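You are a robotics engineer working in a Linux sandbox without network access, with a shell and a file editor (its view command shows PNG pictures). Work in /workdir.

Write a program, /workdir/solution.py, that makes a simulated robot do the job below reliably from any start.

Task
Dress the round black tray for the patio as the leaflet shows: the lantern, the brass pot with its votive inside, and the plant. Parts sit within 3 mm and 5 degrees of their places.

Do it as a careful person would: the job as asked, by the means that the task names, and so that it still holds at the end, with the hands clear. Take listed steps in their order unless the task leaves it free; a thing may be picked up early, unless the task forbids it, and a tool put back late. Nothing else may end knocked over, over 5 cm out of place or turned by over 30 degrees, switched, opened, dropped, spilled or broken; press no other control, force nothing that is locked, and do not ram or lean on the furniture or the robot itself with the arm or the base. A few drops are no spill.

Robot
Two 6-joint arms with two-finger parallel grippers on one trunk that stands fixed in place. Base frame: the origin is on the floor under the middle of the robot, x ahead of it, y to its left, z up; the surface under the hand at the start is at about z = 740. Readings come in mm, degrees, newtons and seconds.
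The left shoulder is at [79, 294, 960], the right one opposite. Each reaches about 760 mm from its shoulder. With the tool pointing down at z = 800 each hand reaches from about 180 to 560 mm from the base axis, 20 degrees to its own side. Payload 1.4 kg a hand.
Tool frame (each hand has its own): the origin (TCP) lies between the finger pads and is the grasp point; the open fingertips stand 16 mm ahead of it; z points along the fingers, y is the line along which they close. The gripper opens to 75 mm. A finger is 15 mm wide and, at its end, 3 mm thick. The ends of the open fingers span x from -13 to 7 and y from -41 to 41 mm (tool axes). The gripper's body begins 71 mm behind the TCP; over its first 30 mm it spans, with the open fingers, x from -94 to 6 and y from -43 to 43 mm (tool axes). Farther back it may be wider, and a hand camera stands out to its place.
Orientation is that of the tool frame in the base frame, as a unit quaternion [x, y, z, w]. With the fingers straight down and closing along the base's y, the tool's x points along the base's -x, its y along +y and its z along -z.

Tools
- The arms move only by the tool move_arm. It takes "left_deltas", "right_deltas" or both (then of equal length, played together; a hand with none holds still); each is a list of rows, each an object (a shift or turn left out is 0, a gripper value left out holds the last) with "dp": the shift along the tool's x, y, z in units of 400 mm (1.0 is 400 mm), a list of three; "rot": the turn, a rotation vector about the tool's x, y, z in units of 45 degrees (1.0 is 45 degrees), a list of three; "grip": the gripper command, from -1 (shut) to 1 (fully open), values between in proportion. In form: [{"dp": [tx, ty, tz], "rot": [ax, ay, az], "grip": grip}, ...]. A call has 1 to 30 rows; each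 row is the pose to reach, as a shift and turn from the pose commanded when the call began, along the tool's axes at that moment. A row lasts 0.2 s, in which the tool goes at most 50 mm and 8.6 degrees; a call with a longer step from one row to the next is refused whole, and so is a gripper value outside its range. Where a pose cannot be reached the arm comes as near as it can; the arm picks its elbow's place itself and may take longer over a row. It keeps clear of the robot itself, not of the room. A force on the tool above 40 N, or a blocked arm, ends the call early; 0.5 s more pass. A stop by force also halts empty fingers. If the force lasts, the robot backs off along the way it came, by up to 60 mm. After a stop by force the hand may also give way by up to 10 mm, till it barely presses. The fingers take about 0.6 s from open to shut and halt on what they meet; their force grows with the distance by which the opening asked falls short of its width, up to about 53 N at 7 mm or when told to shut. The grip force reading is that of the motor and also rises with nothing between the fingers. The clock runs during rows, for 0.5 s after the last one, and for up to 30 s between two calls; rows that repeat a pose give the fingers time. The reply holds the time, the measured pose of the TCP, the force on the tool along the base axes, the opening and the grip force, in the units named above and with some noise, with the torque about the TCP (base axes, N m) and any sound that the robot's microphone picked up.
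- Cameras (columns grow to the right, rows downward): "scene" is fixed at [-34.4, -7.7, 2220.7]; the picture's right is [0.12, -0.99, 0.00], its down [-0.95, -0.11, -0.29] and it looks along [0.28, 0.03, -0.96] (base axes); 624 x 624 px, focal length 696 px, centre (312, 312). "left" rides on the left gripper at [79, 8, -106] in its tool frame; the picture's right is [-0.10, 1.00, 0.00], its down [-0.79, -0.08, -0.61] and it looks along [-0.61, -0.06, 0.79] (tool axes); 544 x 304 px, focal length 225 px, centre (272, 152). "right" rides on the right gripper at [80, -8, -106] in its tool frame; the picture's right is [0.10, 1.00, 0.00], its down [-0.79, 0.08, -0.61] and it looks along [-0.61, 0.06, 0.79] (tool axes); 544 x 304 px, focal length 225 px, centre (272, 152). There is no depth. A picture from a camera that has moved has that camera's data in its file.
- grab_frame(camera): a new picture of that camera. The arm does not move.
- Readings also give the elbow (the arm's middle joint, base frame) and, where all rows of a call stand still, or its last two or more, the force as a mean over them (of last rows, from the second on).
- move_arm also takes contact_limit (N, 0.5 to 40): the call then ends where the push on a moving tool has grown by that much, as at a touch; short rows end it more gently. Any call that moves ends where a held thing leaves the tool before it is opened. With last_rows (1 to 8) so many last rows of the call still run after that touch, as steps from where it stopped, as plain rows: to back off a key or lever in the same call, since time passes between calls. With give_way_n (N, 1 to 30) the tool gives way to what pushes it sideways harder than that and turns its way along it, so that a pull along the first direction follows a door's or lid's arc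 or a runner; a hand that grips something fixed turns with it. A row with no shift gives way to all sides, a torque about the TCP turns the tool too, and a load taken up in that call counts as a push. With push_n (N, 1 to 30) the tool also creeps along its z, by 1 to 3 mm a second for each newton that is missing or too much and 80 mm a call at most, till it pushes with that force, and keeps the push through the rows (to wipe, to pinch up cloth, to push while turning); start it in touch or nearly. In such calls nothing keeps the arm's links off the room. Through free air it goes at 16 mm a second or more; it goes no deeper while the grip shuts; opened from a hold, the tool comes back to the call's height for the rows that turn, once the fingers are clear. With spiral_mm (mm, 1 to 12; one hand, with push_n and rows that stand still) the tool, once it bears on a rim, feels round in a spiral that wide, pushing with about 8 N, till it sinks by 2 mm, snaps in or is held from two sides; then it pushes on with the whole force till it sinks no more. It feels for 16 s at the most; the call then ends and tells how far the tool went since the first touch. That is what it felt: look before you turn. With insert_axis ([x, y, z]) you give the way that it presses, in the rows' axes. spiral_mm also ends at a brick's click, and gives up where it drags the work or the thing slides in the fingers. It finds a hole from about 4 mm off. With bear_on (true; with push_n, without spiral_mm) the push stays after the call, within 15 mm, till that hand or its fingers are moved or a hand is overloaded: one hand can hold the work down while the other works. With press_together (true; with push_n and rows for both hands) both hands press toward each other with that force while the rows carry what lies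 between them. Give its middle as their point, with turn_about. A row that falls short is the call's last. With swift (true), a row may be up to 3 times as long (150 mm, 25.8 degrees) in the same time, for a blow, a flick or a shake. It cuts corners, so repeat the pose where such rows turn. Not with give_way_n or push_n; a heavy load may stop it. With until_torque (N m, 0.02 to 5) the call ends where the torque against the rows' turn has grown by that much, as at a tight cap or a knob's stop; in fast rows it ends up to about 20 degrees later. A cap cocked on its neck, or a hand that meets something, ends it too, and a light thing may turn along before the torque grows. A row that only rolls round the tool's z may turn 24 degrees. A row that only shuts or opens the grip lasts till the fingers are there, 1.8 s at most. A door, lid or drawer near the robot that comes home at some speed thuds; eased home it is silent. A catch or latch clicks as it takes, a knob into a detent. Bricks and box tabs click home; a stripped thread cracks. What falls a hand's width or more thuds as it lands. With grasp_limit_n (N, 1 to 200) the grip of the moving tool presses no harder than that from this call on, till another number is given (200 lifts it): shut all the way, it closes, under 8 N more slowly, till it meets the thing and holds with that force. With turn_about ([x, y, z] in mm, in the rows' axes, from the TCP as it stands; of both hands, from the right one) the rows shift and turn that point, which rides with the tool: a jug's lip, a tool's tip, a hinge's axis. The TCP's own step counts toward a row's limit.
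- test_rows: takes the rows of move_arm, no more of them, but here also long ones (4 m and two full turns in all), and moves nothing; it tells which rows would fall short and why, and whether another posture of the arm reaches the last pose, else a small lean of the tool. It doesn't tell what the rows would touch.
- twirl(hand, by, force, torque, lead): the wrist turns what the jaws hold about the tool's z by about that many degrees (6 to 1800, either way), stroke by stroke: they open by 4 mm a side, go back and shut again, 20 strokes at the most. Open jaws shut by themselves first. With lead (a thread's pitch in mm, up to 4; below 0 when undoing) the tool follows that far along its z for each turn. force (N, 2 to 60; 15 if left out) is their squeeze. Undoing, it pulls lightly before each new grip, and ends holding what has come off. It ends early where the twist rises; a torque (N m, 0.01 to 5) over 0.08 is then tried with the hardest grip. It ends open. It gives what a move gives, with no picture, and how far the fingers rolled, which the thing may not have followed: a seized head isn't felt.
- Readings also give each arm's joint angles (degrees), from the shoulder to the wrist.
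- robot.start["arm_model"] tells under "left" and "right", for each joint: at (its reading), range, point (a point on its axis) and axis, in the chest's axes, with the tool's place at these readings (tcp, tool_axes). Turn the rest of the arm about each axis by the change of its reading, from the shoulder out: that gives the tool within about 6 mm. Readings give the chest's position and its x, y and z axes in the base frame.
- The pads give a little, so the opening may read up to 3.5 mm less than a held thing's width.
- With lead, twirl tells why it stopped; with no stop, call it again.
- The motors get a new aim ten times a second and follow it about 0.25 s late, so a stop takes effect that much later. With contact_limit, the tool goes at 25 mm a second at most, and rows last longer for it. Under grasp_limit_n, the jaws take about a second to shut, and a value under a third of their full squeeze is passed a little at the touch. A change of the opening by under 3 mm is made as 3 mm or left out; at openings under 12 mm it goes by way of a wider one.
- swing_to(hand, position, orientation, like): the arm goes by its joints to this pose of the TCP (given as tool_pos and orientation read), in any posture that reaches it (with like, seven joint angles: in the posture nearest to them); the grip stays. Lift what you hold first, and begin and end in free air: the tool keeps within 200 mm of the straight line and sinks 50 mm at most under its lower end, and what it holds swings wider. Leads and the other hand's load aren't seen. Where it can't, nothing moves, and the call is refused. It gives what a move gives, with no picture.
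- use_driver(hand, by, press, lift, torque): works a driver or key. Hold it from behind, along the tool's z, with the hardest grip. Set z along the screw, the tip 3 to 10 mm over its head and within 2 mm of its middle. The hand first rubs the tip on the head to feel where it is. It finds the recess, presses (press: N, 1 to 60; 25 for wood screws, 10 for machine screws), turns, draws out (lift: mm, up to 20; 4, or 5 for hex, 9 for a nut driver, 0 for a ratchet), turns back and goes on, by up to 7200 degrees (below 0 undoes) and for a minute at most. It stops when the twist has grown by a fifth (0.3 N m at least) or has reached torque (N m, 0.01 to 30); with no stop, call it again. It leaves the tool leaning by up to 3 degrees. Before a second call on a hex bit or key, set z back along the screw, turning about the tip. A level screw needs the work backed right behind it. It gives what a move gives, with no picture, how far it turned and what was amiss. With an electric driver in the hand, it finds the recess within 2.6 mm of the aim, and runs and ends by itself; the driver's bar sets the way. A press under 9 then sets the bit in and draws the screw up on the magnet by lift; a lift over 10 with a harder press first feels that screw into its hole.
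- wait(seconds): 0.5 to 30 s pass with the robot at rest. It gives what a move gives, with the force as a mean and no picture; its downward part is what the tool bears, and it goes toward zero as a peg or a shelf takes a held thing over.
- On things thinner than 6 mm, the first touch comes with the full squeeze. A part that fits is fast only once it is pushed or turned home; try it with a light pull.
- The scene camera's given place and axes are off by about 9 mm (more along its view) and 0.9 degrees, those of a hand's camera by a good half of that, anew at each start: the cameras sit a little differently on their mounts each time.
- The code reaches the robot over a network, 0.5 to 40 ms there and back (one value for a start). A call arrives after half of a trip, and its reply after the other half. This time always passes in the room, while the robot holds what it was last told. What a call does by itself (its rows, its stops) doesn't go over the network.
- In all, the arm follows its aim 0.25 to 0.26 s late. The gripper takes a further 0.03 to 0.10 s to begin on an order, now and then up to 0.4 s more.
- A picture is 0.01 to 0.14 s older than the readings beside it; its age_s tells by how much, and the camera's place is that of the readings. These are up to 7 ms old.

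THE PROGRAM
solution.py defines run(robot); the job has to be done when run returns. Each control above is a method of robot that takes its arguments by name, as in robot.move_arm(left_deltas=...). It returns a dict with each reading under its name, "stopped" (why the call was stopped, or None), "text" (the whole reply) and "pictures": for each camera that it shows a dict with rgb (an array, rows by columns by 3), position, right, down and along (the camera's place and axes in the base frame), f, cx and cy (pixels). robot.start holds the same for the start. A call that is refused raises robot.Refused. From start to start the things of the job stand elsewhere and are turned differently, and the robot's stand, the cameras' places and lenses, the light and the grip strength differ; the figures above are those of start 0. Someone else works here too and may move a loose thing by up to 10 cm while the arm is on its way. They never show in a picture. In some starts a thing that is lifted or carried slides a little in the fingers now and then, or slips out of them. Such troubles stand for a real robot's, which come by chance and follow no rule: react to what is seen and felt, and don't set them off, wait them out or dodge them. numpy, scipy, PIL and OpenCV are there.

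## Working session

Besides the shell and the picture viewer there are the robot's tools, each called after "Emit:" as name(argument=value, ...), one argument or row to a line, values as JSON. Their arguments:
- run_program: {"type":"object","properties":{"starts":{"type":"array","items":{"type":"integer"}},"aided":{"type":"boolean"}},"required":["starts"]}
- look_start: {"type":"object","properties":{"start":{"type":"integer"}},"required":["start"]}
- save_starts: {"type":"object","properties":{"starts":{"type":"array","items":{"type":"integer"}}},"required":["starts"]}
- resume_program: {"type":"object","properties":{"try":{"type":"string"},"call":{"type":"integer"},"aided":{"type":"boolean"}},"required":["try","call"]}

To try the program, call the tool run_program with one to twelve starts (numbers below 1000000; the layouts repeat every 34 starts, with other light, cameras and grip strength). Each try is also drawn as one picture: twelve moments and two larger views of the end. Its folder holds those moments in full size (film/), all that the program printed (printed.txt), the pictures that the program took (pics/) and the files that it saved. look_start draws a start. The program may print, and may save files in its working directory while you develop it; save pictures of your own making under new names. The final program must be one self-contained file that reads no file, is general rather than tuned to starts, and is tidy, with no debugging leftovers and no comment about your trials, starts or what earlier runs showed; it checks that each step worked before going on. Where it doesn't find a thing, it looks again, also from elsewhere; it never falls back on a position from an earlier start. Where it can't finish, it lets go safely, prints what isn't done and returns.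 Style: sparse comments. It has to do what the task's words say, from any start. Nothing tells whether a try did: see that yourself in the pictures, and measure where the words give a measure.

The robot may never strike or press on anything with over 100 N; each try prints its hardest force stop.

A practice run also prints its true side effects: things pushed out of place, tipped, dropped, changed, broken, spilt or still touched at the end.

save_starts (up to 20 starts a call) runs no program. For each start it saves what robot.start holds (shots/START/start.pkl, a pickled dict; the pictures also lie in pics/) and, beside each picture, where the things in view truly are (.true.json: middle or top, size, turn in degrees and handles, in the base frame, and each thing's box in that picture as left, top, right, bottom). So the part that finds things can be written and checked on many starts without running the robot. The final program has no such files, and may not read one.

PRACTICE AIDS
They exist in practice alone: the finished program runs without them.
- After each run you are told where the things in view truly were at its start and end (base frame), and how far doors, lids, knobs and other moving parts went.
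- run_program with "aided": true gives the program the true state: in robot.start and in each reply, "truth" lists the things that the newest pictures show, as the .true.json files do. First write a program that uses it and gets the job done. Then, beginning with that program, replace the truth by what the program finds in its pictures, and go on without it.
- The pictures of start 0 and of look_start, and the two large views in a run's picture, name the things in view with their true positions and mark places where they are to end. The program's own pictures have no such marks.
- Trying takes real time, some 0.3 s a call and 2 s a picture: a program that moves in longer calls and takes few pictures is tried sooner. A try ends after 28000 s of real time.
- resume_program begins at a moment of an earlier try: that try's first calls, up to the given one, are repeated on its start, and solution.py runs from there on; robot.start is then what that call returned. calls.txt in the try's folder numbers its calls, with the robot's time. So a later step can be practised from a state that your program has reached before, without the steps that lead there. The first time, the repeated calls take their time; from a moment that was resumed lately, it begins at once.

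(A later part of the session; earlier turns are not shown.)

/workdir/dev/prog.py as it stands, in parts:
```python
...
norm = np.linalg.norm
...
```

Emit:
run_program(
  starts=[442,443,444,445,446,447,448,449,450,451],
)

```text
start 442: the program ran to its end; ended at 1225 s after 682 calls; force stops 0; side effects: none; picture: runs/044_start442/film.png
truly, at the start (base frame, mm): round tray middle [345.0, 45.0, 750.0], turned -90.0 degrees; lantern base middle [237.0, 296.0, 754.0], turned -89.0 degrees; battery candle middle [556.0, 370.0, 785.0], turned -37.0 degrees; lattice sleeve middle [396.0, 442.0, 815.0], turned -142.0 degrees; lantern lid middle [202.0, 462.0, 761.0], turned -90.0 degrees; brass pot middle [224.0, -193.0, 771.0], turned 2.0 degrees; scented votive middle [367.0, 277.0, 762.0], turned 28.0 degrees; pot lid middle [239.0, -432.0, 762.0], turned -163.0 degrees; round planter middle [368.0, -211.0, 789.0], turned -20.0 degrees; boxwood sprig middle [595.0, -375.0, 763.0], turned 6.0 degrees; boxwood sprig middle [574.0, -221.0, 762.0], turned 127.0 degrees; boxwood sprig middle [203.0, -292.0, 762.0], turned 39.0 degrees; boxwood sprig middle [528.0, -315.0, 763.0], turned -135.0 degrees; sprig block middle [410.0, -360.0, 760.0], turned -90.0 degrees; tray leaflet middle [675.0, 59.0, 873.0], turned -91.0 degrees
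truly, at the end (base frame, mm): round tray middle [345.0, 45.0, 750.0], turned -90.0 degrees; lantern base middle [414.0, 93.0, 759.0], turned -69.0 degrees; battery candle middle [414.0, 94.0, 797.0], turned -78.0 degrees; lattice sleeve middle [415.0, 93.0, 827.0], turned 167.0 degrees; lantern lid middle [414.0, 94.0, 916.0], turned 170.0 degrees; brass pot middle [267.0, 81.0, 776.0], turned 38.0 degrees; pot lid middle [267.0, 80.0, 822.0], turned -43.0 degrees; round planter middle [353.0, -39.0, 794.0], turned 0.0 degrees; boxwood sprig middle [379.0, -63.0, 858.0], turned 113.0 degrees; boxwood sprig middle [328.0, -63.0, 858.0], turned 145.0 degrees; boxwood sprig middle [375.0, -17.0, 858.0], turned 143.0 degrees; boxwood sprig middle [327.0, -17.0, 858.0], turned 132.0 degrees; face panel middle [280.0, -620.0, 756.0], turned -90.0 degrees; panel rest middle [280.0, -620.0, 746.0], turned -90.0 degrees; time plate middle [320.0, 695.0, 758.0], turned -90.0 degrees; day plate middle [385.0, 670.0, 758.0], turned -90.0 degrees
The tray is dressed.

start 443: the program ran to its end; ended at 1364 s after 772 calls; force stops 0; side effects: none; picture: runs/044_start443/film.png
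truly, at the start (base frame, mm): round tray middle [443.0, 54.0, 750.0], turned -91.0 degrees; lantern base middle [298.0, 307.0, 754.0], turned -91.0 degrees; battery candle middle [500.0, 277.0, 785.0], turned 44.0 degrees; lattice sleeve middle [545.0, 404.0, 815.0], turned -59.0 degrees; lantern lid middle [286.0, 465.0, 761.0], turned -88.0 degrees; brass pot middle [299.0, -192.0, 771.0], turned 88.0 degrees; scented votive middle [427.0, 396.0, 762.0], turned -7.0 degrees; pot lid middle [300.0, -413.0, 762.0], turned 165.0 degrees; round planter middle [691.0, -277.0, 789.0], turned 142.0 degrees; boxwood sprig middle [446.0, -246.0, 762.0], turned 108.0 degrees; boxwood sprig middle [536.0, -154.0, 762.0], turned -86.0 degrees; boxwood sprig middle [430.0, -465.0, 762.0], turned 116.0 degrees; boxwood sprig middle [656.0, -466.0, 762.0], turned -140.0 degrees; face panel middle [330.0, -620.0, 756.0], turned -90.0 degrees; panel rest middle [330.0, -620.0, 746.0], turned -90.0 degrees; sprig block middle [460.0, -360.0, 760.0], turned -90.0 degrees
truly, at the end (base frame, mm): round tray middle [443.0, 54.0, 750.0], turned -91.0 degrees; lantern base middle [512.0, 101.0, 759.0], turned -130.0 degrees; battery candle middle [512.0, 102.0, 797.0], turned 23.0 degrees; lattice sleeve middle [513.0, 102.0, 827.0], turned -86.0 degrees; lantern lid middle [513.0, 102.0, 916.0], turned -157.0 degrees; brass pot middle [367.0, 89.0, 776.0], turned 120.0 degrees; pot lid middle [366.0, 89.0, 822.0], turned -126.0 degrees; round planter middle [451.0, -32.0, 794.0], turned -180.0 degrees; boxwood sprig middle [475.0, -6.0, 858.0], turned 144.0 degrees; boxwood sprig middle [475.0, -54.0, 858.0], turned 144.0 degrees; boxwood sprig middle [426.0, -56.0, 858.0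], turned -179.0 degrees; boxwood sprig middle [428.0, -5.0, 858.0], turned 125.0 degrees; face panel middle [330.0, -620.0, 756.0], turned -90.0 degrees; panel rest middle [330.0, -620.0, 746.0], turned -90.0 degrees; time plate middle [370.0, 695.0, 758.0], turned -90.0 degrees; day plate middle [435.0, 670.0, 758.0], turned -90.0 degrees
The tray is dressed.

start 444: the program ran to its end; ended at 1117 s after 613 calls; force stops 0; side effects: none; picture: runs/044_start444/film.png
truly, at the start (base frame, mm): round tray middle [338.0, -26.0, 750.0], turned 0.0 degrees; lantern base middle [239.0, 254.0, 754.0], turned -97.0 degrees; battery candle middle [402.0, 330.0, 785.0], turned -40.0 degrees; lattice sleeve middle [569.0, 349.0, 815.0], turned -143.0 degrees; lantern lid middle [283.0, 460.0, 761.0], turned -152.0 degrees; brass pot middle [244.0, -311.0, 771.0], turned 26.0 degrees; scented votive middle [376.0, 192.0, 762.0], turned 18.0 degrees; pot lid middle [209.0, -465.0, 762.0], turned -172.0 degrees; round planter middle [405.0, -260.0, 789.0], turned -90.0 degrees; boxwood sprig middle [568.0, -281.0, 762.0], turned 34.0 degrees; boxwood sprig middle [532.0, -402.0, 762.0], turned -136.0 degrees; boxwood sprig middle [334.0, -510.0, 763.0], turned 1.0 degrees; boxwood sprig middle [529.0, -506.0, 762.0], turned -91.0 degrees; sprig block middle [410.0, -410.0, 760.0], turned -90.0 degrees; tray leaflet middle [672.0, -2.0, 873.0], turned -89.0 degrees
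truly, at the end (base frame, mm): round tray middle [338.0, -26.0, 750.0], turned 0.0 degrees; lantern base middle [408.0, 24.0, 759.0], turned -77.0 degrees; lattice sleeve middle [407.0, 23.0, 827.0], turned 173.0 degrees; lantern lid middle [406.0, 23.0, 916.0], turned 128.0 degrees; brass pot middle [262.0, 9.0, 776.0], turned 54.0 degrees; pot lid middle [261.0, 9.0, 822.0], turned -41.0 degrees; round planter middle [346.0, -111.0, 794.0], turned -90.0 degrees; boxwood sprig middle [370.0, -135.0, 858.0], turned 143.0 degrees; boxwood sprig middle [323.0, -136.0, 858.0], turned 148.0 degrees; boxwood sprig middle [370.0, -86.0, 858.0], turned 145.0 degrees; boxwood sprig middle [321.0, -86.0, 858.0], turned 106.0 degrees; face panel middle [280.0, -670.0, 756.0], turned -90.0 degrees; panel rest middle [280.0, -670.0, 746.0], turned -90.0 degrees; time plate middle [320.0, 645.0, 758.0], turned -90.0 degrees; day plate middle [385.0, 620.0, 758.0], turned -90.0 degrees; sprig block middle [410.0, -410.0, 760.0], turned -90.0 degrees
The tray is dressed.

start 445: the program ran to its end; ended at 1204 s after 664 calls; force stops 0; side effects: none; picture: runs/044_start445/film.png
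truly, at the start (base frame, mm): round tray middle [431.0, 102.0, 750.0], turned -91.0 degrees; lantern base middle [423.0, 347.0, 754.0], turned -91.0 degrees; battery candle middle [538.0, 384.0, 785.0], turned -35.0 degrees; lattice sleeve middle [488.0, 506.0, 815.0], turned -89.0 degrees; lantern lid middle [315.0, 521.0, 761.0], turned -94.0 degrees; brass pot middle [326.0, -154.0, 771.0], turned -113.0 degrees; scented votive middle [649.0, 435.0, 762.0], turned 28.0 degrees; pot lid middle [312.0, -298.0, 762.0], turned -82.0 degrees; round planter middle [493.0, -151.0, 789.0], turned 109.0 degrees; boxwood sprig middle [773.0, -304.0, 763.0], turned 23.0 degrees; boxwood sprig middle [671.0, -107.0, 765.0], turned 164.0 degrees; boxwood sprig middle [468.0, -412.0, 762.0], turned -97.0 degrees; boxwood sprig middle [326.0, -405.0, 762.0], turned -15.0 degrees; face panel middle [380.0, -570.0, 756.0], turned -90.0 degrees; panel rest middle [380.0, -570.0, 746.0], turned -90.0 degrees; sprig block middle [510.0, -310.0, 760.0], turned -90.0 degrees
truly, at the end (base frame, mm): round tray middle [431.0, 102.0, 750.0], turned -91.0 degrees; lantern base middle [502.0, 151.0, 759.0], turned -121.0 degrees; lattice sleeve middle [502.0, 151.0, 827.0], turned -131.0 degrees; lantern lid middle [502.0, 151.0, 916.0], turned -154.0 degrees; brass pot middle [356.0, 138.0, 776.0], turned -79.0 degrees; pot lid middle [355.0, 137.0, 822.0], turned -12.0 degrees; round planter middle [440.0, 16.0, 794.0], turned 91.0 degrees; boxwood sprig middle [415.0, 41.0, 858.0], turned -52.0 degrees; boxwood sprig middle [416.0, -8.0, 858.0], turned -166.0 degrees; boxwood sprig middle [465.0, -8.0, 858.0], turned 146.0 degrees; boxwood sprig middle [465.0, 41.0, 858.0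], turned 126.0 degrees; face panel middle [380.0, -570.0, 756.0], turned -90.0 degrees; panel rest middle [380.0, -570.0, 746.0], turned -90.0 degrees
The tray is dressed.

start 446: the program ran to its end; ended at 1135 s after 635 calls; force stops 0; side effects: none; picture: runs/044_start446/film.png
truly, at the start (base frame, mm): round tray middle [474.0, -41.0, 750.0], turned -95.0 degrees; lantern base middle [351.0, 216.0, 754.0], turned 90.0 degrees; battery candle middle [460.0, 206.0, 785.0], turned 110.0 degrees; lattice sleeve middle [661.0, 261.0, 815.0], turned -117.0 degrees; lantern lid middle [365.0, 397.0, 761.0], turned -104.0 degrees; brass pot middle [301.0, -309.0, 771.0], turned -88.0 degrees; scented votive middle [491.0, 280.0, 762.0], turned 133.0 degrees; pot lid middle [333.0, -474.0, 762.0], turned 18.0 degrees; round planter middle [490.0, -305.0, 789.0], turned -87.0 degrees; boxwood sprig middle [515.0, -485.0, 803.0], turned -47.0 degrees; boxwood sprig middle [632.0, -304.0, 762.0], turned -153.0 degrees; boxwood sprig middle [690.0, -457.0, 763.0], turned 174.0 degrees; boxwood sprig middle [628.0, -519.0, 763.0], turned -17.0 degrees; time plate middle [420.0, 595.0, 758.0], turned -90.0 degrees; day plate middle [485.0, 570.0, 758.0], turned -90.0 degrees; sprig block middle [507.0, -464.0, 760.0], turned -86.0 degrees
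truly, at the end (base frame, mm): round tray middle [474.0, -41.0, 750.0], turned -95.0 degrees; lantern base middle [543.0, 8.0, 759.0], turned 81.0 degrees; battery candle middle [544.0, 8.0, 797.0], turned 89.0 degrees; lattice sleeve middle [544.0, 7.0, 827.0], turned -142.0 degrees; lantern lid middle [543.0, 8.0, 916.0], turned -143.0 degrees; brass pot middle [397.0, -4.0, 776.0], turned -40.0 degrees; pot lid middle [396.0, -4.0, 822.0], turned 88.0 degrees; round planter middle [482.0, -126.0, 794.0], turned -90.0 degrees; boxwood sprig middle [507.0, -150.0, 858.0], turned 58.0 degrees; boxwood sprig middle [505.0, -100.0, 858.0], turned 119.0 degrees; boxwood sprig middle [455.0, -150.0, 858.0], turned -165.0 degrees; boxwood sprig middle [457.0, -103.0, 858.0], turned 53.0 degrees; time plate middle [420.0, 595.0, 758.0], turned -90.0 degrees; face panel middle [380.0, -720.0, 756.0], turned -90.0 degrees; panel rest middle [380.0, -720.0, 746.0], turned -90.0 degrees; day plate middle [485.0, 570.0, 758.0], turned -90.0 degrees
The tray is dressed.

start 447: the program ran to its end; ended at 1220 s after 672 calls; force stops 0; side effects: none; picture: runs/044_start447/film.png
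truly, at the start (base frame, mm): round tray middle [433.0, 91.0, 750.0], turned -90.0 degrees; lantern base middle [356.0, 339.0, 754.0], turned -94.0 degrees; battery candle middle [496.0, 315.0, 785.0], turned -86.0 degrees; lattice sleeve middle [576.0, 528.0, 815.0], turned 129.0 degrees; lantern lid middle [351.0, 501.0, 761.0], turned -75.0 degrees; brass pot middle [367.0, -156.0, 771.0], turned 106.0 degrees; scented votive middle [565.0, 300.0, 762.0], turned 104.0 degrees; pot lid middle [349.0, -294.0, 762.0], turned -90.0 degrees; round planter middle [505.0, -160.0, 789.0], turned -90.0 degrees; boxwood sprig middle [743.0, -167.0, 762.0], turned 40.0 degrees; boxwood sprig middle [664.0, -319.0, 762.0], turned -68.0 degrees; boxwood sprig middle [361.0, -408.0, 762.0], turned 43.0 degrees; boxwood sprig middle [612.0, -155.0, 762.0], turned 4.0 degrees; face panel middle [380.0, -570.0, 756.0], turned -90.0 degrees; panel rest middle [380.0, -570.0, 746.0], turned -90.0 degrees; sprig block middle [510.0, -310.0, 760.0], turned -90.0 degrees
truly, at the end (base frame, mm): round tray middle [433.0, 91.0, 750.0], turned -90.0 degrees; lantern base middle [503.0, 140.0, 759.0], turned -124.0 degrees; lattice sleeve middle [503.0, 141.0, 827.0], turned 98.0 degrees; lantern lid middle [503.0, 140.0, 916.0], turned -125.0 degrees; brass pot middle [355.0, 125.0, 776.0], turned 147.0 degrees; pot lid middle [355.0, 126.0, 822.0], turned -40.0 degrees; round planter middle [441.0, 6.0, 794.0], turned -89.0 degrees; boxwood sprig middle [418.0, -19.0, 858.0], turned 49.0 degrees; boxwood sprig middle [418.0, 32.0, 858.0], turned 85.0 degrees; boxwood sprig middle [466.0, -18.0, 858.0], turned 145.0 degrees; boxwood sprig middle [466.0, 31.0, 858.0], turned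 116.0 degrees; face panel middle [380.0, -570.0, 756.0], turned -90.0 degrees; panel rest middle [380.0, -570.0, 746.0], turned -90.0 degrees
The tray is dressed.

start 448: the program ran to its end; ended at 1166 s after 642 calls; force stops 0; side effects: none; picture: runs/044_start448/film.png
truly, at the start (base frame, mm): round tray middle [351.0, 7.0, 750.0], turned -88.0 degrees; lantern base middle [275.0, 256.0, 754.0], turned -92.0 degrees; battery candle middle [359.0, 456.0, 785.0], turned -98.0 degrees; lattice sleeve middle [425.0, 356.0, 815.0], turned -91.0 degrees; lantern lid middle [219.0, 402.0, 761.0], turned -99.0 degrees; brass pot middle [215.0, -257.0, 771.0], turned -107.0 degrees; scented votive middle [541.0, 225.0, 762.0], turned -168.0 degrees; pot lid middle [253.0, -406.0, 762.0], turned -93.0 degrees; round planter middle [416.0, -257.0, 789.0], turned -30.0 degrees; boxwood sprig middle [300.0, -510.0, 762.0], turned 46.0 degrees; boxwood sprig middle [518.0, -344.0, 763.0], turned 51.0 degrees; boxwood sprig middle [230.0, -521.0, 762.0], turned -149.0 degrees; boxwood sprig middle [570.0, -478.0, 762.0], turned 104.0 degrees; face panel middle [272.0, -687.0, 756.0], turned -91.0 degrees; panel rest middle [272.0, -687.0, 746.0], turned -91.0 degrees; letterbox hatch middle [420.0, -670.0, 753.0], turned -90.0 degrees
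truly, at the end (base frame, mm): round tray middle [351.0, 7.0, 750.0], turned -88.0 degrees; lantern base middle [421.0, 55.0, 759.0], turned -101.0 degrees; lattice sleeve middle [420.0, 55.0, 827.0], turned -132.0 degrees; lantern lid middle [422.0, 56.0, 916.0], turned 91.0 degrees; brass pot middle [276.0, 42.0, 776.0], turned -90.0 degrees; pot lid middle [276.0, 42.0, 822.0], turned 18.0 degrees; round planter middle [361.0, -78.0, 794.0], turned 1.0 degrees; boxwood sprig middle [387.0, -52.0, 858.0], turned 133.0 degrees; boxwood sprig middle [338.0, -51.0, 858.0], turned 5.0 degrees; boxwood sprig middle [335.0, -104.0, 858.0], turned 155.0 degrees; boxwood sprig middle [385.0, -101.0, 858.0], turned 176.0 degrees; face panel middle [272.0, -687.0, 756.0], turned -91.0 degrees; time plate middle [320.0, 645.0, 758.0], turned -90.0 degrees; panel rest middle [272.0, -687.0, 746.0], turned -91.0 degrees; day plate middle [385.0, 620.0, 758.0], turned -90.0 degrees; sprig block middle [410.0, -410.0, 760.0], turned -90.0 degrees
The tray is dressed.

start 449: the program ran to its end; ended at 1177 s after 655 calls; force stops 0; side effects: none; picture: runs/044_start449/film.png
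truly, at the start (base frame, mm): round tray middle [406.0, 144.0, 750.0], turned -90.0 degrees; lantern base middle [303.0, 437.0, 754.0], turned -77.0 degrees; battery candle middle [463.0, 392.0, 785.0], turned -22.0 degrees; lattice sleeve middle [458.0, 547.0, 815.0], turned -96.0 degrees; lantern lid middle [311.0, 607.0, 761.0], turned 74.0 degrees; brass pot middle [284.0, -117.0, 771.0], turned -107.0 degrees; scented votive middle [661.0, 447.0, 762.0], turned -113.0 degrees; pot lid middle [295.0, -260.0, 762.0], turned -90.0 degrees; round planter middle [446.0, -103.0, 789.0], turned -84.0 degrees; boxwood sprig middle [642.0, -126.0, 762.0], turned -122.0 degrees; boxwood sprig middle [590.0, -331.0, 762.0], turned 170.0 degrees; boxwood sprig middle [318.0, -370.0, 762.0], turned 126.0 degrees; boxwood sprig middle [610.0, -240.0, 762.0], turned -130.0 degrees; face panel middle [330.0, -520.0, 756.0], turned -90.0 degrees; panel rest middle [330.0, -520.0, 746.0], turned -90.0 degrees; sprig block middle [460.0, -260.0, 760.0], turned -90.0 degrees
truly, at the end (base frame, mm): round tray middle [406.0, 144.0, 750.0], turned -90.0 degrees; lantern base middle [475.0, 193.0, 759.0], turned -126.0 degrees; battery candle middle [474.0, 193.0, 797.0], turned -53.0 degrees; lattice sleeve middle [475.0, 193.0, 827.0], turned -139.0 degrees; lantern lid middle [474.0, 193.0, 916.0], turned 6.0 degrees; brass pot middle [329.0, 180.0, 776.0], turned -69.0 degrees; pot lid middle [330.0, 180.0, 822.0], turned -49.0 degrees; round planter middle [414.0, 60.0, 794.0], turned -90.0 degrees; boxwood sprig middle [388.0, 37.0, 858.0], turned 144.0 degrees; boxwood sprig middle [439.0, 36.0, 858.0], turned -178.0 degrees; boxwood sprig middle [439.0, 85.0, 858.0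], turned 138.0 degrees; boxwood sprig middle [390.0, 84.0, 858.0], turned 126.0 degrees; face panel middle [330.0, -520.0, 756.0], turned -90.0 degrees; panel rest middle [330.0, -520.0, 746.0], turned -90.0 degrees; letterbox hatch middle [470.0, -520.0, 753.0], turned -90.0 degrees
The tray is dressed.

start 450: the program ran to its end; ended at 1212 s after 682 calls; force stops 0; side effects: none; picture: runs/044_start450/film.png
truly, at the start (base frame, mm): round tray middle [347.0, 86.0, 750.0], turned -92.0 degrees; lantern base middle [265.0, 358.0, 754.0], turned 155.0 degrees; battery candle middle [425.0, 308.0, 785.0], turned 10.0 degrees; lattice sleeve middle [447.0, 462.0, 815.0], turned -6.0 degrees; lantern lid middle [272.0, 527.0, 761.0], turned 6.0 degrees; brass pot middle [230.0, -182.0, 771.0], turned 148.0 degrees; scented votive middle [553.0, 561.0, 762.0], turned 84.0 degrees; pot lid middle [254.0, -366.0, 762.0], turned -3.0 degrees; round planter middle [405.0, -160.0, 789.0], turned -90.0 degrees; boxwood sprig middle [536.0, -118.0, 763.0], turned 27.0 degrees; boxwood sprig middle [534.0, -339.0, 762.0], turned -142.0 degrees; boxwood sprig middle [565.0, -233.0, 763.0], turned -107.0 degrees; boxwood sprig middle [390.0, -443.0, 763.0], turned -82.0 degrees; sprig block middle [404.0, -342.0, 760.0], turned -92.0 degrees; face panel middle [280.0, -570.0, 756.0], turned -90.0 degrees; panel rest middle [280.0, -570.0, 746.0], turned -90.0 degrees
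truly, at the end (base frame, mm): round tray middle [347.0, 86.0, 750.0], turned -93.0 degrees; lantern base middle [416.0, 133.0, 759.0], turned 94.0 degrees; lattice sleeve middle [417.0, 134.0, 827.0], turned -58.0 degrees; lantern lid middle [418.0, 134.0, 916.0], turned -64.0 degrees; brass pot middle [271.0, 123.0, 776.0], turned -180.0 degrees; pot lid middle [270.0, 122.0, 822.0], turned 107.0 degrees; round planter middle [355.0, 1.0, 794.0], turned -90.0 degrees; boxwood sprig middle [379.0, 25.0, 858.0], turned 105.0 degrees; boxwood sprig middle [332.0, 25.0, 858.0], turned 93.0 degrees; boxwood sprig middle [381.0, -23.0, 858.0], turned 29.0 degrees; boxwood sprig middle [330.0, -22.0, 858.0], turned 44.0 degrees; face panel middle [280.0, -570.0, 756.0], turned -90.0 degrees; panel rest middle [280.0, -570.0, 746.0], turned -90.0 degrees; time plate middle [320.0, 745.0, 758.0], turned -90.0 degrees; letterbox hatch middle [420.0, -570.0, 753.0], turned -90.0 degrees; day plate middle [385.0, 720.0, 758.0], turned -90.0 degrees
The tray is dressed.

start 451: the program ran to its end; ended at 1120 s after 623 calls; force stops 0; side effects: none; picture: runs/044_start451/film.png
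truly, at the start (base frame, mm): round tray middle [418.0, 31.0, 750.0], turned -90.0 degrees; lantern base middle [364.0, 282.0, 754.0], turned -86.0 degrees; battery candle middle [469.0, 245.0, 785.0], turned 8.0 degrees; lattice sleeve middle [668.0, 427.0, 815.0], turned -120.0 degrees; lantern lid middle [399.0, 444.0, 761.0], turned -83.0 degrees; brass pot middle [370.0, -222.0, 771.0], turned -90.0 degrees; scented votive middle [551.0, 299.0, 762.0], turned 11.0 degrees; pot lid middle [306.0, -354.0, 762.0], turned -93.0 degrees; round planter middle [501.0, -223.0, 789.0], turned -94.0 degrees; boxwood sprig middle [512.0, -451.0, 762.0], turned 78.0 degrees; boxwood sprig middle [352.0, -455.0, 762.0], turned 113.0 degrees; boxwood sprig middle [733.0, -309.0, 762.0], turned 13.0 degrees; boxwood sprig middle [648.0, -251.0, 762.0], turned -107.0 degrees; face panel middle [380.0, -620.0, 756.0], turned -90.0 degrees; panel rest middle [380.0, -620.0, 746.0], turned -90.0 degrees; sprig block middle [510.0, -360.0, 760.0], turned -90.0 degrees
truly, at the end (base frame, mm): round tray middle [418.0, 31.0, 750.0], turned -90.0 degrees; lantern base middle [488.0, 80.0, 759.0], turned -106.0 degrees; lattice sleeve middle [488.0, 79.0, 827.0], turned -162.0 degrees; lantern lid middle [489.0, 79.0, 916.0], turned -133.0 degrees; brass pot middle [341.0, 67.0, 776.0], turned -57.0 degrees; pot lid middle [340.0, 66.0, 822.0], turned -33.0 degrees; round planter middle [426.0, -54.0, 794.0], turned -90.0 degrees; boxwood sprig middle [402.0, -29.0, 858.0], turned 95.0 degrees; boxwood sprig middle [451.0, -29.0, 858.0], turned 116.0 degrees; boxwood sprig middle [399.0, -77.0, 858.0], turned 88.0 degrees; boxwood sprig middle [450.0, -78.0, 858.0], turned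 176.0 degrees; face panel middle [380.0, -620.0, 756.0], turned -90.0 degrees; panel rest middle [380.0, -620.0, 746.0], turned -90.0 degrees; time plate middle [420.0, 695.0, 758.0], turned -90.0 degrees
The tray is dressed.
```

```bash
cd /workdir; cmp solution.py tmp/solution_044.py && echo same; ls runs/044_start442; ls runs/044_start442/pics | wc -l; ls runs/044_start442/pics | tail -5; cat runs/044_start442/printed.txt | tail -5; head -5 runs/044_start442/calls.txt; cat t106.py
```

```text
same
calls.txt
film
film.png
pics
printed.txt
solution.py
602
729_right.png
731_right.json
731_right.png
733_right.json
733_right.png
The tray is dressed.
1 5.6 s move_arm
2 7.8 s move_arm
3 7.8 s grab_frame
4 13.5 s move_arm
5 13.6 s grab_frame
import sys, json, numpy as np
from PIL import Image, ImageDraw
items = [a.split(':') for a in sys.argv[2:]]; cols = int(sys.argv[1])
w = 1500 // cols; h = w * 304 // 544
sheet = Image.new('RGB', (cols * w, -(-len(items) // cols) * h))
for i, (run, n) in enumerate(items):
    import glob
    f = glob.glob(f'runs/{run}/pics/{int(n):03d}_*.png')[0]; j = json.load(open(f[:-3] + 'json'))
    im = Image.open(f).convert('RGB').resize((w, h))
    ImageDraw.Draw(im).text((3, 3), f'{run} {n} ' + '%d %d %d' % tuple(j['position']), fill=(255, 255, 0))
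    sheet.paste(im, (i % cols * w, i // cols * h))
sheet.save('tmp/sheet.png')
```

```bash
cd /workdir && cat > t150.py <<'E'
import numpy as np
D={
442:dict(tray=(345,45),base=(414,93),candle=(414,94),sleeve=(415,93),llid=(414,94),pot=(267,81),plid=(267,80),planter=(353,-39,0),s=[(379,-63),(328,-63),(375,-17),(327,-17)]),
443:dict(tray=(443,54),base=(512,101),candle=(512,102),sleeve=(513,102),llid=(513,102),pot=(367,89),plid=(366,89),planter=(451,-32,-180),s=[(475,-6),(475,-54),(426,-56),(428,-5)]),
444:dict(tray=(338,-26),base=(408,24),sleeve=(407,23),llid=(406,23),pot=(262,9),plid=(261,9),planter=(346,-111,-90),s=[(370,-135),(323,-136),(370,-86),(321,-86)]),
445:dict(tray=(431,102),base=(502,151),sleeve=(502,151),llid=(502,151),pot=(356,138),plid=(355,137),planter=(440,16,91),s=[(415,41),(416,-8),(465,-8),(465,41)]),
446:dict(tray=(474,-41),base=(543,8),candle=(544,8),sleeve=(544,7),llid=(543,8),pot=(397,-4),plid=(396,-4),planter=(482,-126,-90),s=[(507,-150),(505,-100),(455,-150),(457,-103)]),
447:dict(tray=(433,91),base=(503,140),sleeve=(503,141),llid=(503,140),pot=(355,125),plid=(355,126),planter=(441,6,-89),s=[(418,-19),(418,32),(466,-18),(466,31)]),
448:dict(tray=(351,7),base=(421,55),sleeve=(420,55),llid=(422,56),pot=(276,42),plid=(276,42),planter=(361,-78,1),s=[(387,-52),(338,-51),(335,-104),(385,-101)]),
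449:dict(tray=(406,144),base=(475,193),candle=(474,193),sleeve=(475,193),llid=(474,193),pot=(329,180),plid=(330,180),planter=(414,60,-90),s=[(388,37),(439,36),(439,85),(390,84)]),
450:dict(tray=(347,86),base=(416,133),sleeve=(417,134),llid=(418,134),pot=(271,123),plid=(270,122),planter=(355,1,-90),s=[(379,25),(332,25),(381,-23),(330,-22)]),
451:dict(tray=(418,31),base=(488,80),sleeve=(488,79),llid=(489,79),pot=(341,67),plid=(340,66),planter=(426,-54,-90),s=[(402,-29),(451,-29),(399,-77),(450,-78)]),
}
P=dict(planter=(7.7,-84.7),pot=(-76.7,35.8),plid=(-76.7,35.8),base=(69.9,48.3),candle=(69.9,48.3),sleeve=(69.9,48.3),llid=(69.9,48.3))
for n,d in D.items():
    t=np.array(d['tray'],float)
    out=[f"{k} {np.linalg.norm(np.array(d[k][:2])-t-P[k]):.1f}" for k in P if k in d]
    c=np.array(d['planter'][:2],float); a=np.radians((d['planter'][2]+45)%90-45)
    R=np.array([[np.cos(a),-np.sin(a)],[np.sin(a),np.cos(a)]])
    H=np.array([(x,y) for x in(-24.5,24.5) for y in(-24.5,24.5)])
    own=[np.linalg.norm(c+H@R.T-s,axis=1).min() for s in d['s']]
    ab=[np.linalg.norm(t+P['planter']+H-s,axis=1).min() for s in d['s']]
    print(n,*out,'| sprigs vs planter',np.round(own,1),'vs tray',np.round(ab,1))
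E
python t150.py
```

```text
442 planter 0.8 pot 1.3 plid 1.5 base 0.9 candle 1.1 sleeve 0.3 llid 1.1 | sprigs vs planter [1.6 0.7 3.5 2.9] vs tray [2.2 1.2 2.8 2.2]
443 planter 1.3 pot 1.1 plid 0.9 base 1.6 candle 0.9 sleeve 0.3 llid 0.3 | sprigs vs planter [1.6 2.5 0.7 2.9] vs tray [0.3 1.2 0.8 2.2]
444 planter 0.4 pot 1.1 plid 0.9 base 1.7 sleeve 1.1 llid 2.0 | sprigs vs planter [0.7 1.6 0.7 0.7] vs tray [0.3 2.  0.3 0.3]
445 planter 1.8 pot 1.7 plid 1.1 base 1.3 sleeve 1.3 llid 1.3 | sprigs vs planter [0.9 0.9 0.1 0.9] vs tray [1.1 2.  2.  2. ]
446 planter 0.4 pot 1.2 plid 1.8 base 1.1 candle 0.7 sleeve 0.3 llid 1.1 | sprigs vs planter [0.7 2.1 2.5 1.6] vs tray [0.8 1.7 2.2 1.8]
447 planter 0.4 pot 2.2 plid 1.5 base 0.7 sleeve 1.7 llid 0.7 | sprigs vs planter [1.1 2.7 0.1 0.9] vs tray [2.  2.2 0.8 0.8]
448 planter 2.3 pot 1.9 plid 1.9 base 0.3 sleeve 0.9 llid 1.3 | sprigs vs planter [2.2 3.5 2.2 1.4] vs tray [4.  4.4 2.  2.2]
449 planter 0.8 pot 0.4 plid 0.7 base 1.1 candle 2.0 sleeve 1.1 llid 2.0 | sprigs vs planter [2.1 0.7 0.7 0.7] vs tray [2.5 1.4 1.4 0.8]
450 planter 0.4 pot 1.4 plid 0.4 base 1.6 sleeve 0.3 llid 1.1 | sprigs vs planter [0.7 1.6 1.6 1.6] vs tray [0.8 2.  1.8 1.2]
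451 planter 0.4 pot 0.4 plid 1.5 base 0.7 sleeve 0.3 llid 1.1 | sprigs vs planter [0.7 0.7 2.9 0.7] vs tray [0.8 0.8 2.5 0.3]
```

View /workdir/runs/044_start448/film.png

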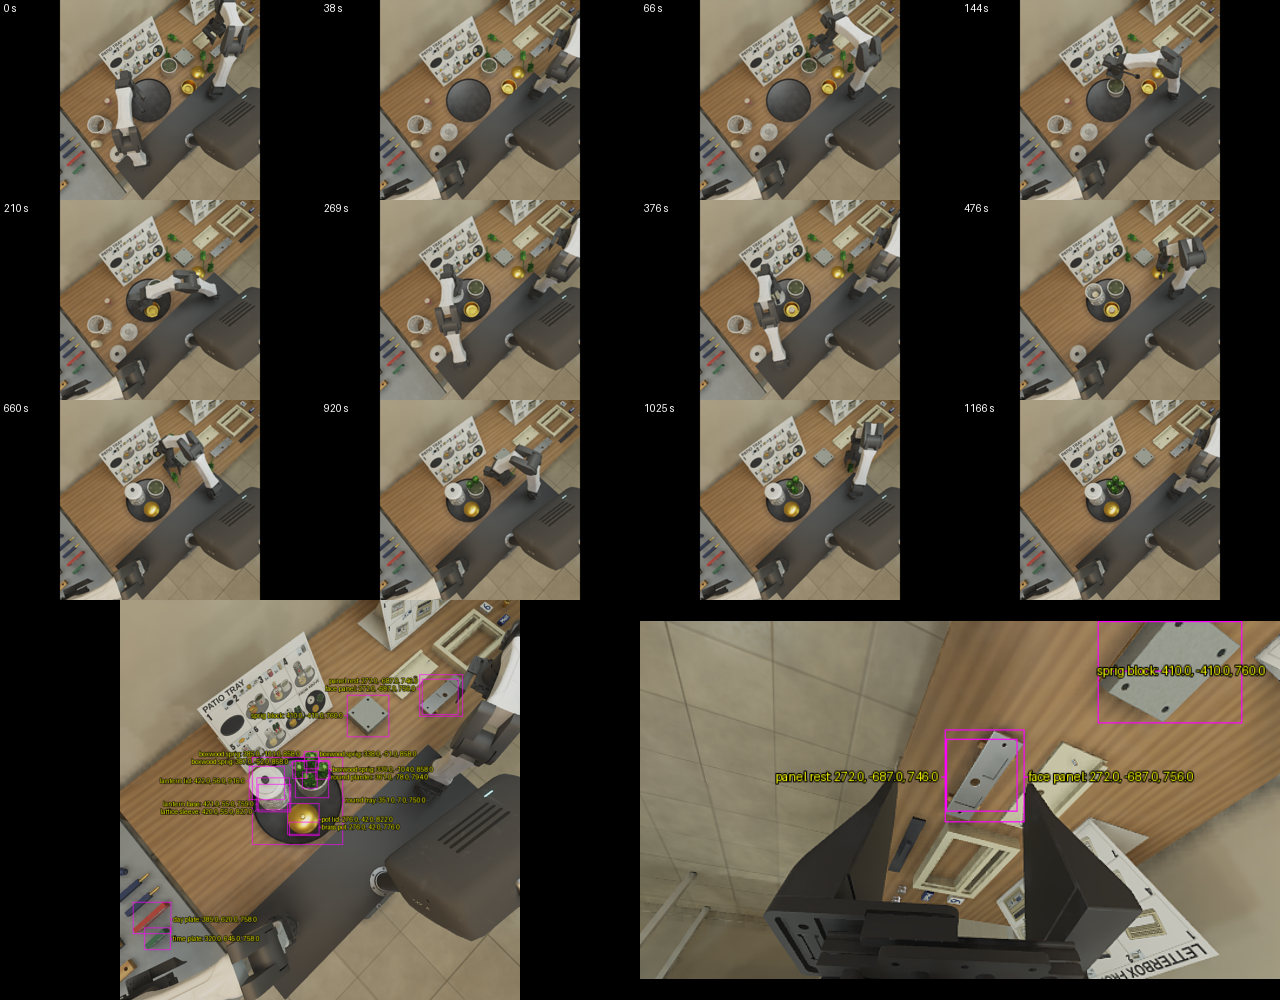

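```bash
cd /workdir; cat src/h_sprigs.py
```

```text
# ---------------------------------------------------------------- sprigs

FINGERTIP = np.array([-4.5, 0, 16])


class Gardener(Hands):
    """Sprigs are planted with a slanted grip on their leaves, while the other hand watches."""

    def holes(self):
        """The planter's holes as seats, the farthest first."""
        seats = [Seat(self.planter, hole - [0, 0, SPRIG_DEPTH], SPRIG_DEPTH, SPRIG_DEPTH + 22) for hole in HOLES]
        return sorted(seats, key=lambda seat: -seat.spot() @ [2, 1, 0])

    def lookouts(self, arm, tool, mouth):
        """Readings for the other arm to watch a hole from, from two sides if there is room."""
        watcher, now = self.other(arm), arm.q
        probes = mouth + np.array([[0, 0, 2], [0, 0, 14], [0, 0, 30]])
        arm.q = arm.solve(self.aim(arm, tool, mouth + [0, 0, 3]))
        posts = [list(itertools.islice(self.viewpoints(watcher, probes, 175, 48, bearing * RAD, row=70), 4)) for bearing in (60, 200, 135)]
        arm.q = now
        return [some for some in posts if some]

    def plant(self, arm, seat):
        """Sets the held sprig into a hole. It is let go only once it has gone well in."""
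        sprig, watcher = arm.held, self.other(arm)
        for tool in self.approaches(arm, seat):
            if posts := self.lookouts(arm, tool, seat.spot() + [0, 0, SPRIG_DEPTH]):
                break
        else:
            raise Trouble('the hole cannot be watched')

        def move(height, aside=0.):
            above = sprig.spot()[Z] - seat.spot()[Z] - SPRIG_DEPTH
            touching = min(height, above) < 2
            if touching and height > max(above, 0):
                arm.glide(shift(z=height + 2 - above) @ arm.tool(), touching=True)
            goal = self.aim(arm, tool, seat.spot() + aside + [0, 0, SPRIG_DEPTH + height])
            dbg('turned', norm(gap(goal, tool)[3:]) / RAD)
            if norm(gap(goal, tool)[3:]) > 14 * RAD:
                raise Trouble('the sprig has turned in the fingers')
            arm.glide(goal, touching=height < 2)
            if touching:
                self.planter.loosen((.2, .2, 0), (0, 0, .2))
            self.check_load(arm, .15, .7 + touching, self.planter, eye=watcher)
            beside, above = seat.miss(sprig)
            return beside, above - SPRIG_DEPTH

        def enters(depth):
            beside, above = move(-depth)
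            return beside < 2.5 and above < 4 - depth

        def take_bearings(mm, degrees):
            self.check_load(arm, mm, degrees, self.planter)
            seen = 0
            for some in posts:
                try:
                    self.go_to_any(watcher, some)
                except Trouble:
                    continue
                self.check_load(arm, 0, 0, self.planter, eye=watcher)
                seat.miss(sprig)  # dbg
                seen += 1
            if not seen:
                raise Trouble('the hole cannot be watched')
            posts.reverse()

        aside = 7 * unit((seat.spot() - self.planter.spot()) * [1, 1, 0])
        self.go(arm, arm.solve(self.aim(arm, tool, seat.spot() + aside + [0, 0, SPRIG_DEPTH + 32])))
        take_bearings(1, 3)
        move(16, aside)
        for attempt in range(6):
            if attempt > 1:
                move(24)
                take_bearings(1.5, 4)
            move(10)
            for more in (0, .2, .4, .6):
                if (beside := move(6)[0]) < 1 + more:
                    break
            if beside < 2.2 + .2 * attempt and enters(9) and enters(21):
                break
        else:
            raise Trouble('the sprig does not go into its hole')
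        self.leave_upright(arm, seat, self.aim(arm, tool, seat.spot()))
        view = self.look(watcher, self.planter, sprig)
        self.park(watcher)
        return view

    def leave_upright(self, arm, seat, tool):
        """A sprig may tip to any side in its hole. So it is let go leaning toward the hand, and then nudged upright."""
        sprig, ahead, drift = arm.held, unit(tool[:3, 2] * [1, 1, 0]), np.zeros(3)

        def fork(depth):
            """The tool pose in which the half-shut fingertips are this deep in the leaves of an upright sprig."""
            return pose(tool[:3, :3], seat.spot() + [0, 0, 108] + (depth - 16) * ahead) @ shift(*-FINGERTIP)

        pivot = seat.spot() + [0, 0, SPRIG_DEPTH / 2]
        with contextlib.suppress(Trouble):
            arm.glide(pose(turn(3.3 * RAD * np.cross(ahead, UP)), pivot) @ shift(*-pivot - [0, 0, .5]) @ tool, touching=True)
        sprig.hand_to(None)
        dbg('release', 50)
        arm.grip(arm.hold.width + 13)
        arm.hold = None
        self.socket(sprig, seat.spot())
        arm.glide(fork(-14), 4.)
        arm.grip(32)
        self.look(arm, self.planter)
        for depth in -3.5, .2, .2, .2:
            arm.glide(shift(*-drift) @ fork(depth))
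            self.look(arm, self.planter)
            off = gap(arm.tool() @ shift(*FINGERTIP), fork(depth) @ shift(*FINGERTIP))[:3]
            dbg('nudge', depth, off @ np.c_[ahead, np.cross(UP, ahead), UP] + [depth, 0, 0])
            if depth + off @ ahead > -.7:
                break
            drift += .6 * np.clip(off, -2.5, 2.5)
        arm.glide(arm.tool() @ shift(z=-25), 4.)

    def shows_planted(self, sprig, views):
        """Whether a sprig shows in its hole: in these pictures, or else in closer ones."""
        if any(self.leafy(view, sprig) for view in views):
            return True
        self.park(self.left)
        for slant in 5, 25, 40:
            self.view_from(self.right, sprig.spot() + [0, 0, LEAVES], 210, slant, through=self.sprigs)
            if self.leafy(self.look(self.right, self.planter), sprig):
                return True
        return False
```

```bash
cd /workdir && cat t113.py; cat t137.py; cat t142.py; ls runs/043_start408; cat lg.sh; cat build.py
```

```text
import sys, re, glob, collections, numpy as np
np.set_printoptions(precision=2, suppress=True, linewidth=200)
PLAN = {'planter': (7.7, -84.7)}
PLAN.update({k: (-76.7, 35.8) for k in ('pot', 'votive', 'pot lid')}); PLAN.update({k: (69.9, 48.3) for k in ('lantern base', 'candle', 'sleeve', 'lantern lid')})
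data = collections.defaultdict(list)
for f in sorted(glob.glob('runs/0*/log.txt')):
    run = f.split('/')[1]
    if not sys.argv[1] <= run[:3] <= sys.argv[2]: continue
    true, got, hand, first = {}, {}, {}, {}
    for line in open(f):
        m = re.match(r'\s*\[(\d+)\]\s*(.*)', line)
        if not m: continue
        t = m[2]
        if t.startswith('look'): eye = t.split()[2]
        if t.startswith('|'):
            for n, v in re.findall(r'\| ([a-z ]+) true \[([^\]]*)\]', t): true[n] = np.array(list(map(float, v.split())))[:2]
        g = re.match(r'gripped ([a-z ]+) \d', t)
        if g: hand[g[1]] = eye
        p = re.match(r'placed ([a-z ]+) \[', t)
        if p: first[p[1]] = true[p[1]] - true['tray'] - PLAN[p[1]]
    for n in first:
        data[n, hand[n]].append(np.r_[first[n], true[n] - true['tray'] - PLAN[n]])
for k in sorted(data):
    v = np.array(data[k]); r = np.linalg.norm(v[:, 2:], axis=1)
    print(k, len(v), 'placed mean', v[:, :2].mean(0), 'sd', v[:, :2].std(0), '| last mean', v[:, 2:].mean(0), 'sd', v[:, 2:].std(0), 'max', np.sort(r)[-3:])
import sys,pickle,glob,os;import numpy as np
for d in sorted(sum((glob.glob(f'runs/{r}*') for r in sys.argv[1:]),[])):
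    if not os.path.exists(d+'/truth.pkl'): continue
    log=pickle.load(open(d+'/truth.pkl','rb'));last={};worst={}
    for c,(n,k,r) in enumerate(log):
        for x in r.get('truth') or []:
            if 'sprig' not in x['name'] and 'leaflet' not in x['name']:
                last[x['name']]=x['tilt']
                if x['tilt']>30: worst.setdefault(x['name'],[]).append((c,x['tilt']))
    bad={k:v for k,v in last.items() if v>4}
    if bad or worst: print(d,'END',bad,'ever',{k:(v[0],v[-1]) for k,v in worst.items()})
# right-arm moves with true sprig near the hand:  run from to
import sys,pickle,glob,numpy as np
from scipy.spatial.transform import Rotation as Ro
d=glob.glob(f'runs/{sys.argv[1]}*')[0];log=pickle.load(open(d+'/log.pkl','rb'))
over={}
import re
for l in open(d+'/log.txt'):
    m=re.match(r'\[(\d+)\] over sprig (.*)',l)
    if m: over[int(m[1])]=m[2]
for c in range(int(sys.argv[2]),int(sys.argv[3])+1):
    n,k,r=log[c]
    if n!='move_arm' or 'right_deltas' not in k: continue
    tcp=np.array(r['right_tool_pos']);R=Ro.from_quat(r['right_orientation']).as_matrix()
    t=r.get('truth') or []
    sp=sorted([(np.linalg.norm(np.array(x['centre'])-tcp),x['centre'],x['tilt'],x['yaw']) for x in t if 'boxwood' in x['name']])[:1]
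    s=sp and sp[0]
    print(c,tcp,'pitch %.0f'%np.degrees(np.arccos(-R[2,2])),'w',r['right_width'],'F',r['right_grasp_force'],s and (s[1],s[2]),s and np.round(R.T@(np.array(s[1])-tcp)),over.get(c+1,''))
calls.txt
film
film.png
log.pkl
log.txt
pics
printed.txt
snaps.pkl
solution.py
truth.pkl
v003.jpg
v005.jpg
v007.jpg
v009.jpg
v011.jpg
v013.jpg
v015.jpg
v017.jpg
v020.jpg
v022.jpg
v025.jpg
v027.jpg
v029.jpg
v031.jpg
v033.jpg
v035.jpg
v038.jpg
v040.jpg
v042.jpg
v044.jpg
v046.jpg
v048.jpg
v050.jpg
v052.jpg
v054.jpg
v056.jpg
v058.jpg
v061.jpg
v063.jpg
v065.jpg
v067.jpg
v069.jpg
v071.jpg
v074.jpg
v076.jpg
v079.jpg
v081.jpg
v083.jpg
v088.jpg
v090.jpg
v092.jpg
v095.jpg
v097.jpg
v100.jpg
v102.jpg
v104.jpg
v106.jpg
v109.jpg
v111.jpg
v114.jpg
v116.jpg
v118.jpg
v120.jpg
v122.jpg
v124.jpg
v127.jpg
v129.jpg
v131.jpg
v133.jpg
v135.jpg
v137.jpg
v140.jpg
v142.jpg
v144.jpg
v146.jpg
v148.jpg
v150.jpg
v153.jpg
v155.jpg
v158.jpg
v160.jpg
v162.jpg
v164.jpg
v167.jpg
v169.jpg
v171.jpg
v173.jpg
v175.jpg
v177.jpg
v180.jpg
v182.jpg
v184.jpg
v186.jpg
v188.jpg
v190.jpg
v193.jpg
v195.jpg
v197.jpg
v199.jpg
v201.jpg
v203.jpg
v207.jpg
v209.jpg
v211.jpg
v213.jpg
v215.jpg
v217.jpg
v219.jpg
v222.jpg
v224.jpg
v226.jpg
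v228.jpg
v230.jpg
v232.jpg
v235.jpg
v237.jpg
v239.jpg
v241.jpg
v243.jpg
v245.jpg
v247.jpg
v250.jpg
v252.jpg
v254.jpg
v256.jpg
v258.jpg
v260.jpg
v263.jpg
v265.jpg
v267.jpg
v269.jpg
v272.jpg
v274.jpg
v276.jpg
v277.jpg
v279.jpg
v280.jpg
v285.jpg
v288.jpg
v292.jpg
v294.jpg
v296.jpg
v298.jpg
v301.jpg
v303.jpg
v306.jpg
v308.jpg
v310.jpg
v313.jpg
v315.jpg
v317.jpg
v320.jpg
v322.jpg
v324.jpg
v326.jpg
v328.jpg
v330.jpg
v333.jpg
v335.jpg
v338.jpg
v340.jpg
v342.jpg
v344.jpg
v347.jpg
v349.jpg
v352.jpg
v354.jpg
v356.jpg
v358.jpg
v361.jpg
v363.jpg
v368.jpg
v370.jpg
v372.jpg
v374.jpg
v376.jpg
v378.jpg
v380.jpg
v382.jpg
v384.jpg
v386.jpg
v388.jpg
v390.jpg
v394.jpg
v396.jpg
v399.jpg
v402.jpg
v405.jpg
v407.jpg
v409.jpg
v411.jpg
v413.jpg
v415.jpg
v417.jpg
v422.jpg
v424.jpg
v426.jpg
v428.jpg
v430.jpg
v433.jpg
v435.jpg
v437.jpg
v439.jpg
v441.jpg
v445.jpg
v447.jpg
v450.jpg
v453.jpg
v456.jpg
v458.jpg
v460.jpg
v462.jpg
v464.jpg
v466.jpg
v468.jpg
v473.jpg
v475.jpg
v477.jpg
v479.jpg
v482.jpg
v484.jpg
v486.jpg
v488.jpg
v490.jpg
v493.jpg
v495.jpg
v498.jpg
v502.jpg
v504.jpg
v506.jpg
v508.jpg
v511.jpg
v513.jpg
v515.jpg
v519.jpg
v521.jpg
v524.jpg
v526.jpg
v528.jpg
v530.jpg
v532.jpg
v534.jpg
v536.jpg
v538.jpg
v540.jpg
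v545.jpg
v547.jpg
v549.jpg
v551.jpg
v555.jpg
v557.jpg
v559.jpg
v561.jpg
v563.jpg
v567.jpg
v569.jpg
v572.jpg
v576.jpg
v578.jpg
v580.jpg
v582.jpg
v584.jpg
v586.jpg
v588.jpg
v593.jpg
v595.jpg
v598.jpg
v600.jpg
v602.jpg
v604.jpg
v606.jpg
v608.jpg
v610.jpg
v612.jpg
v614.jpg
v616.jpg
v618.jpg
v623.jpg
v625.jpg
v627.jpg
v629.jpg
v634.jpg
v637.jpg
#!/bin/bash
# lg.sh run [pattern] [width] [from] [to]
grep -v "^    \[" $(ls -d runs/$1* | head -1)/log.txt | awk -F'[][]' -v a=${4:-0} -v b=${5:-99999} '($2+0>=a && $2+0<=b) || $0 !~ /^\[/' | grep -E "${2:-gripped|placed|TROUBLE|moved|CUT|Error|END|no way|rearr}" | cut -c1-${3:-190}
import ast,glob,re,sys
def source(): return ''.join(open(f).read() for f in sorted(glob.glob('/workdir/src/*.py')))
def dev():
    s=source();open('/workdir/dev/prog.py','w').write(s+'\n\n'+open('/workdir/dev/hooks.py').read())
def clean():
    s=source();lines=s.split('\n');drop=set();put={}
    def isdbg(n): return isinstance(n,ast.Expr) and isinstance(n.value,ast.Call) and getattr(n.value.func,'id','').startswith('dbg') or lines[n.lineno-1].endswith('# dbg')
    for node in ast.walk(ast.parse(s)):
        for field in ('body','orelse','finalbody'):
            body=getattr(node,field,None)
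            if isinstance(body,list) and body:
                bad=[n for n in body if isdbg(n)]
                for n in bad: drop|=set(range(n.lineno-1,n.end_lineno))
                if len(bad)==len(body): put[body[0].lineno-1]=' '*body[0].col_offset+'continue'
                if isinstance(node,ast.ExceptHandler) and node.name and not any(isinstance(x,ast.Name) and x.id==node.name for n in body if n not in bad for x in ast.walk(n)):
                    put[node.lineno-1]=lines[node.lineno-1].replace(' as '+node.name,'')
    out='\n'.join(put.get(k,l) for k,l in enumerate(lines) if k not in drop or k in put)
    assert 'dbg' not in out,[l for l in out.split('\n') if 'dbg' in l]
    compile(out,'solution.py','exec')
    return out
if __name__=='__main__':
    dev();open('/workdir/dev/final.py','w').write(clean())
    if 'final' in sys.argv: open('/workdir/solution.py','w').write(clean())
    if 'dev' in sys.argv: open('/workdir/solution.py','w').write(open('/workdir/dev/full.py').read())
```

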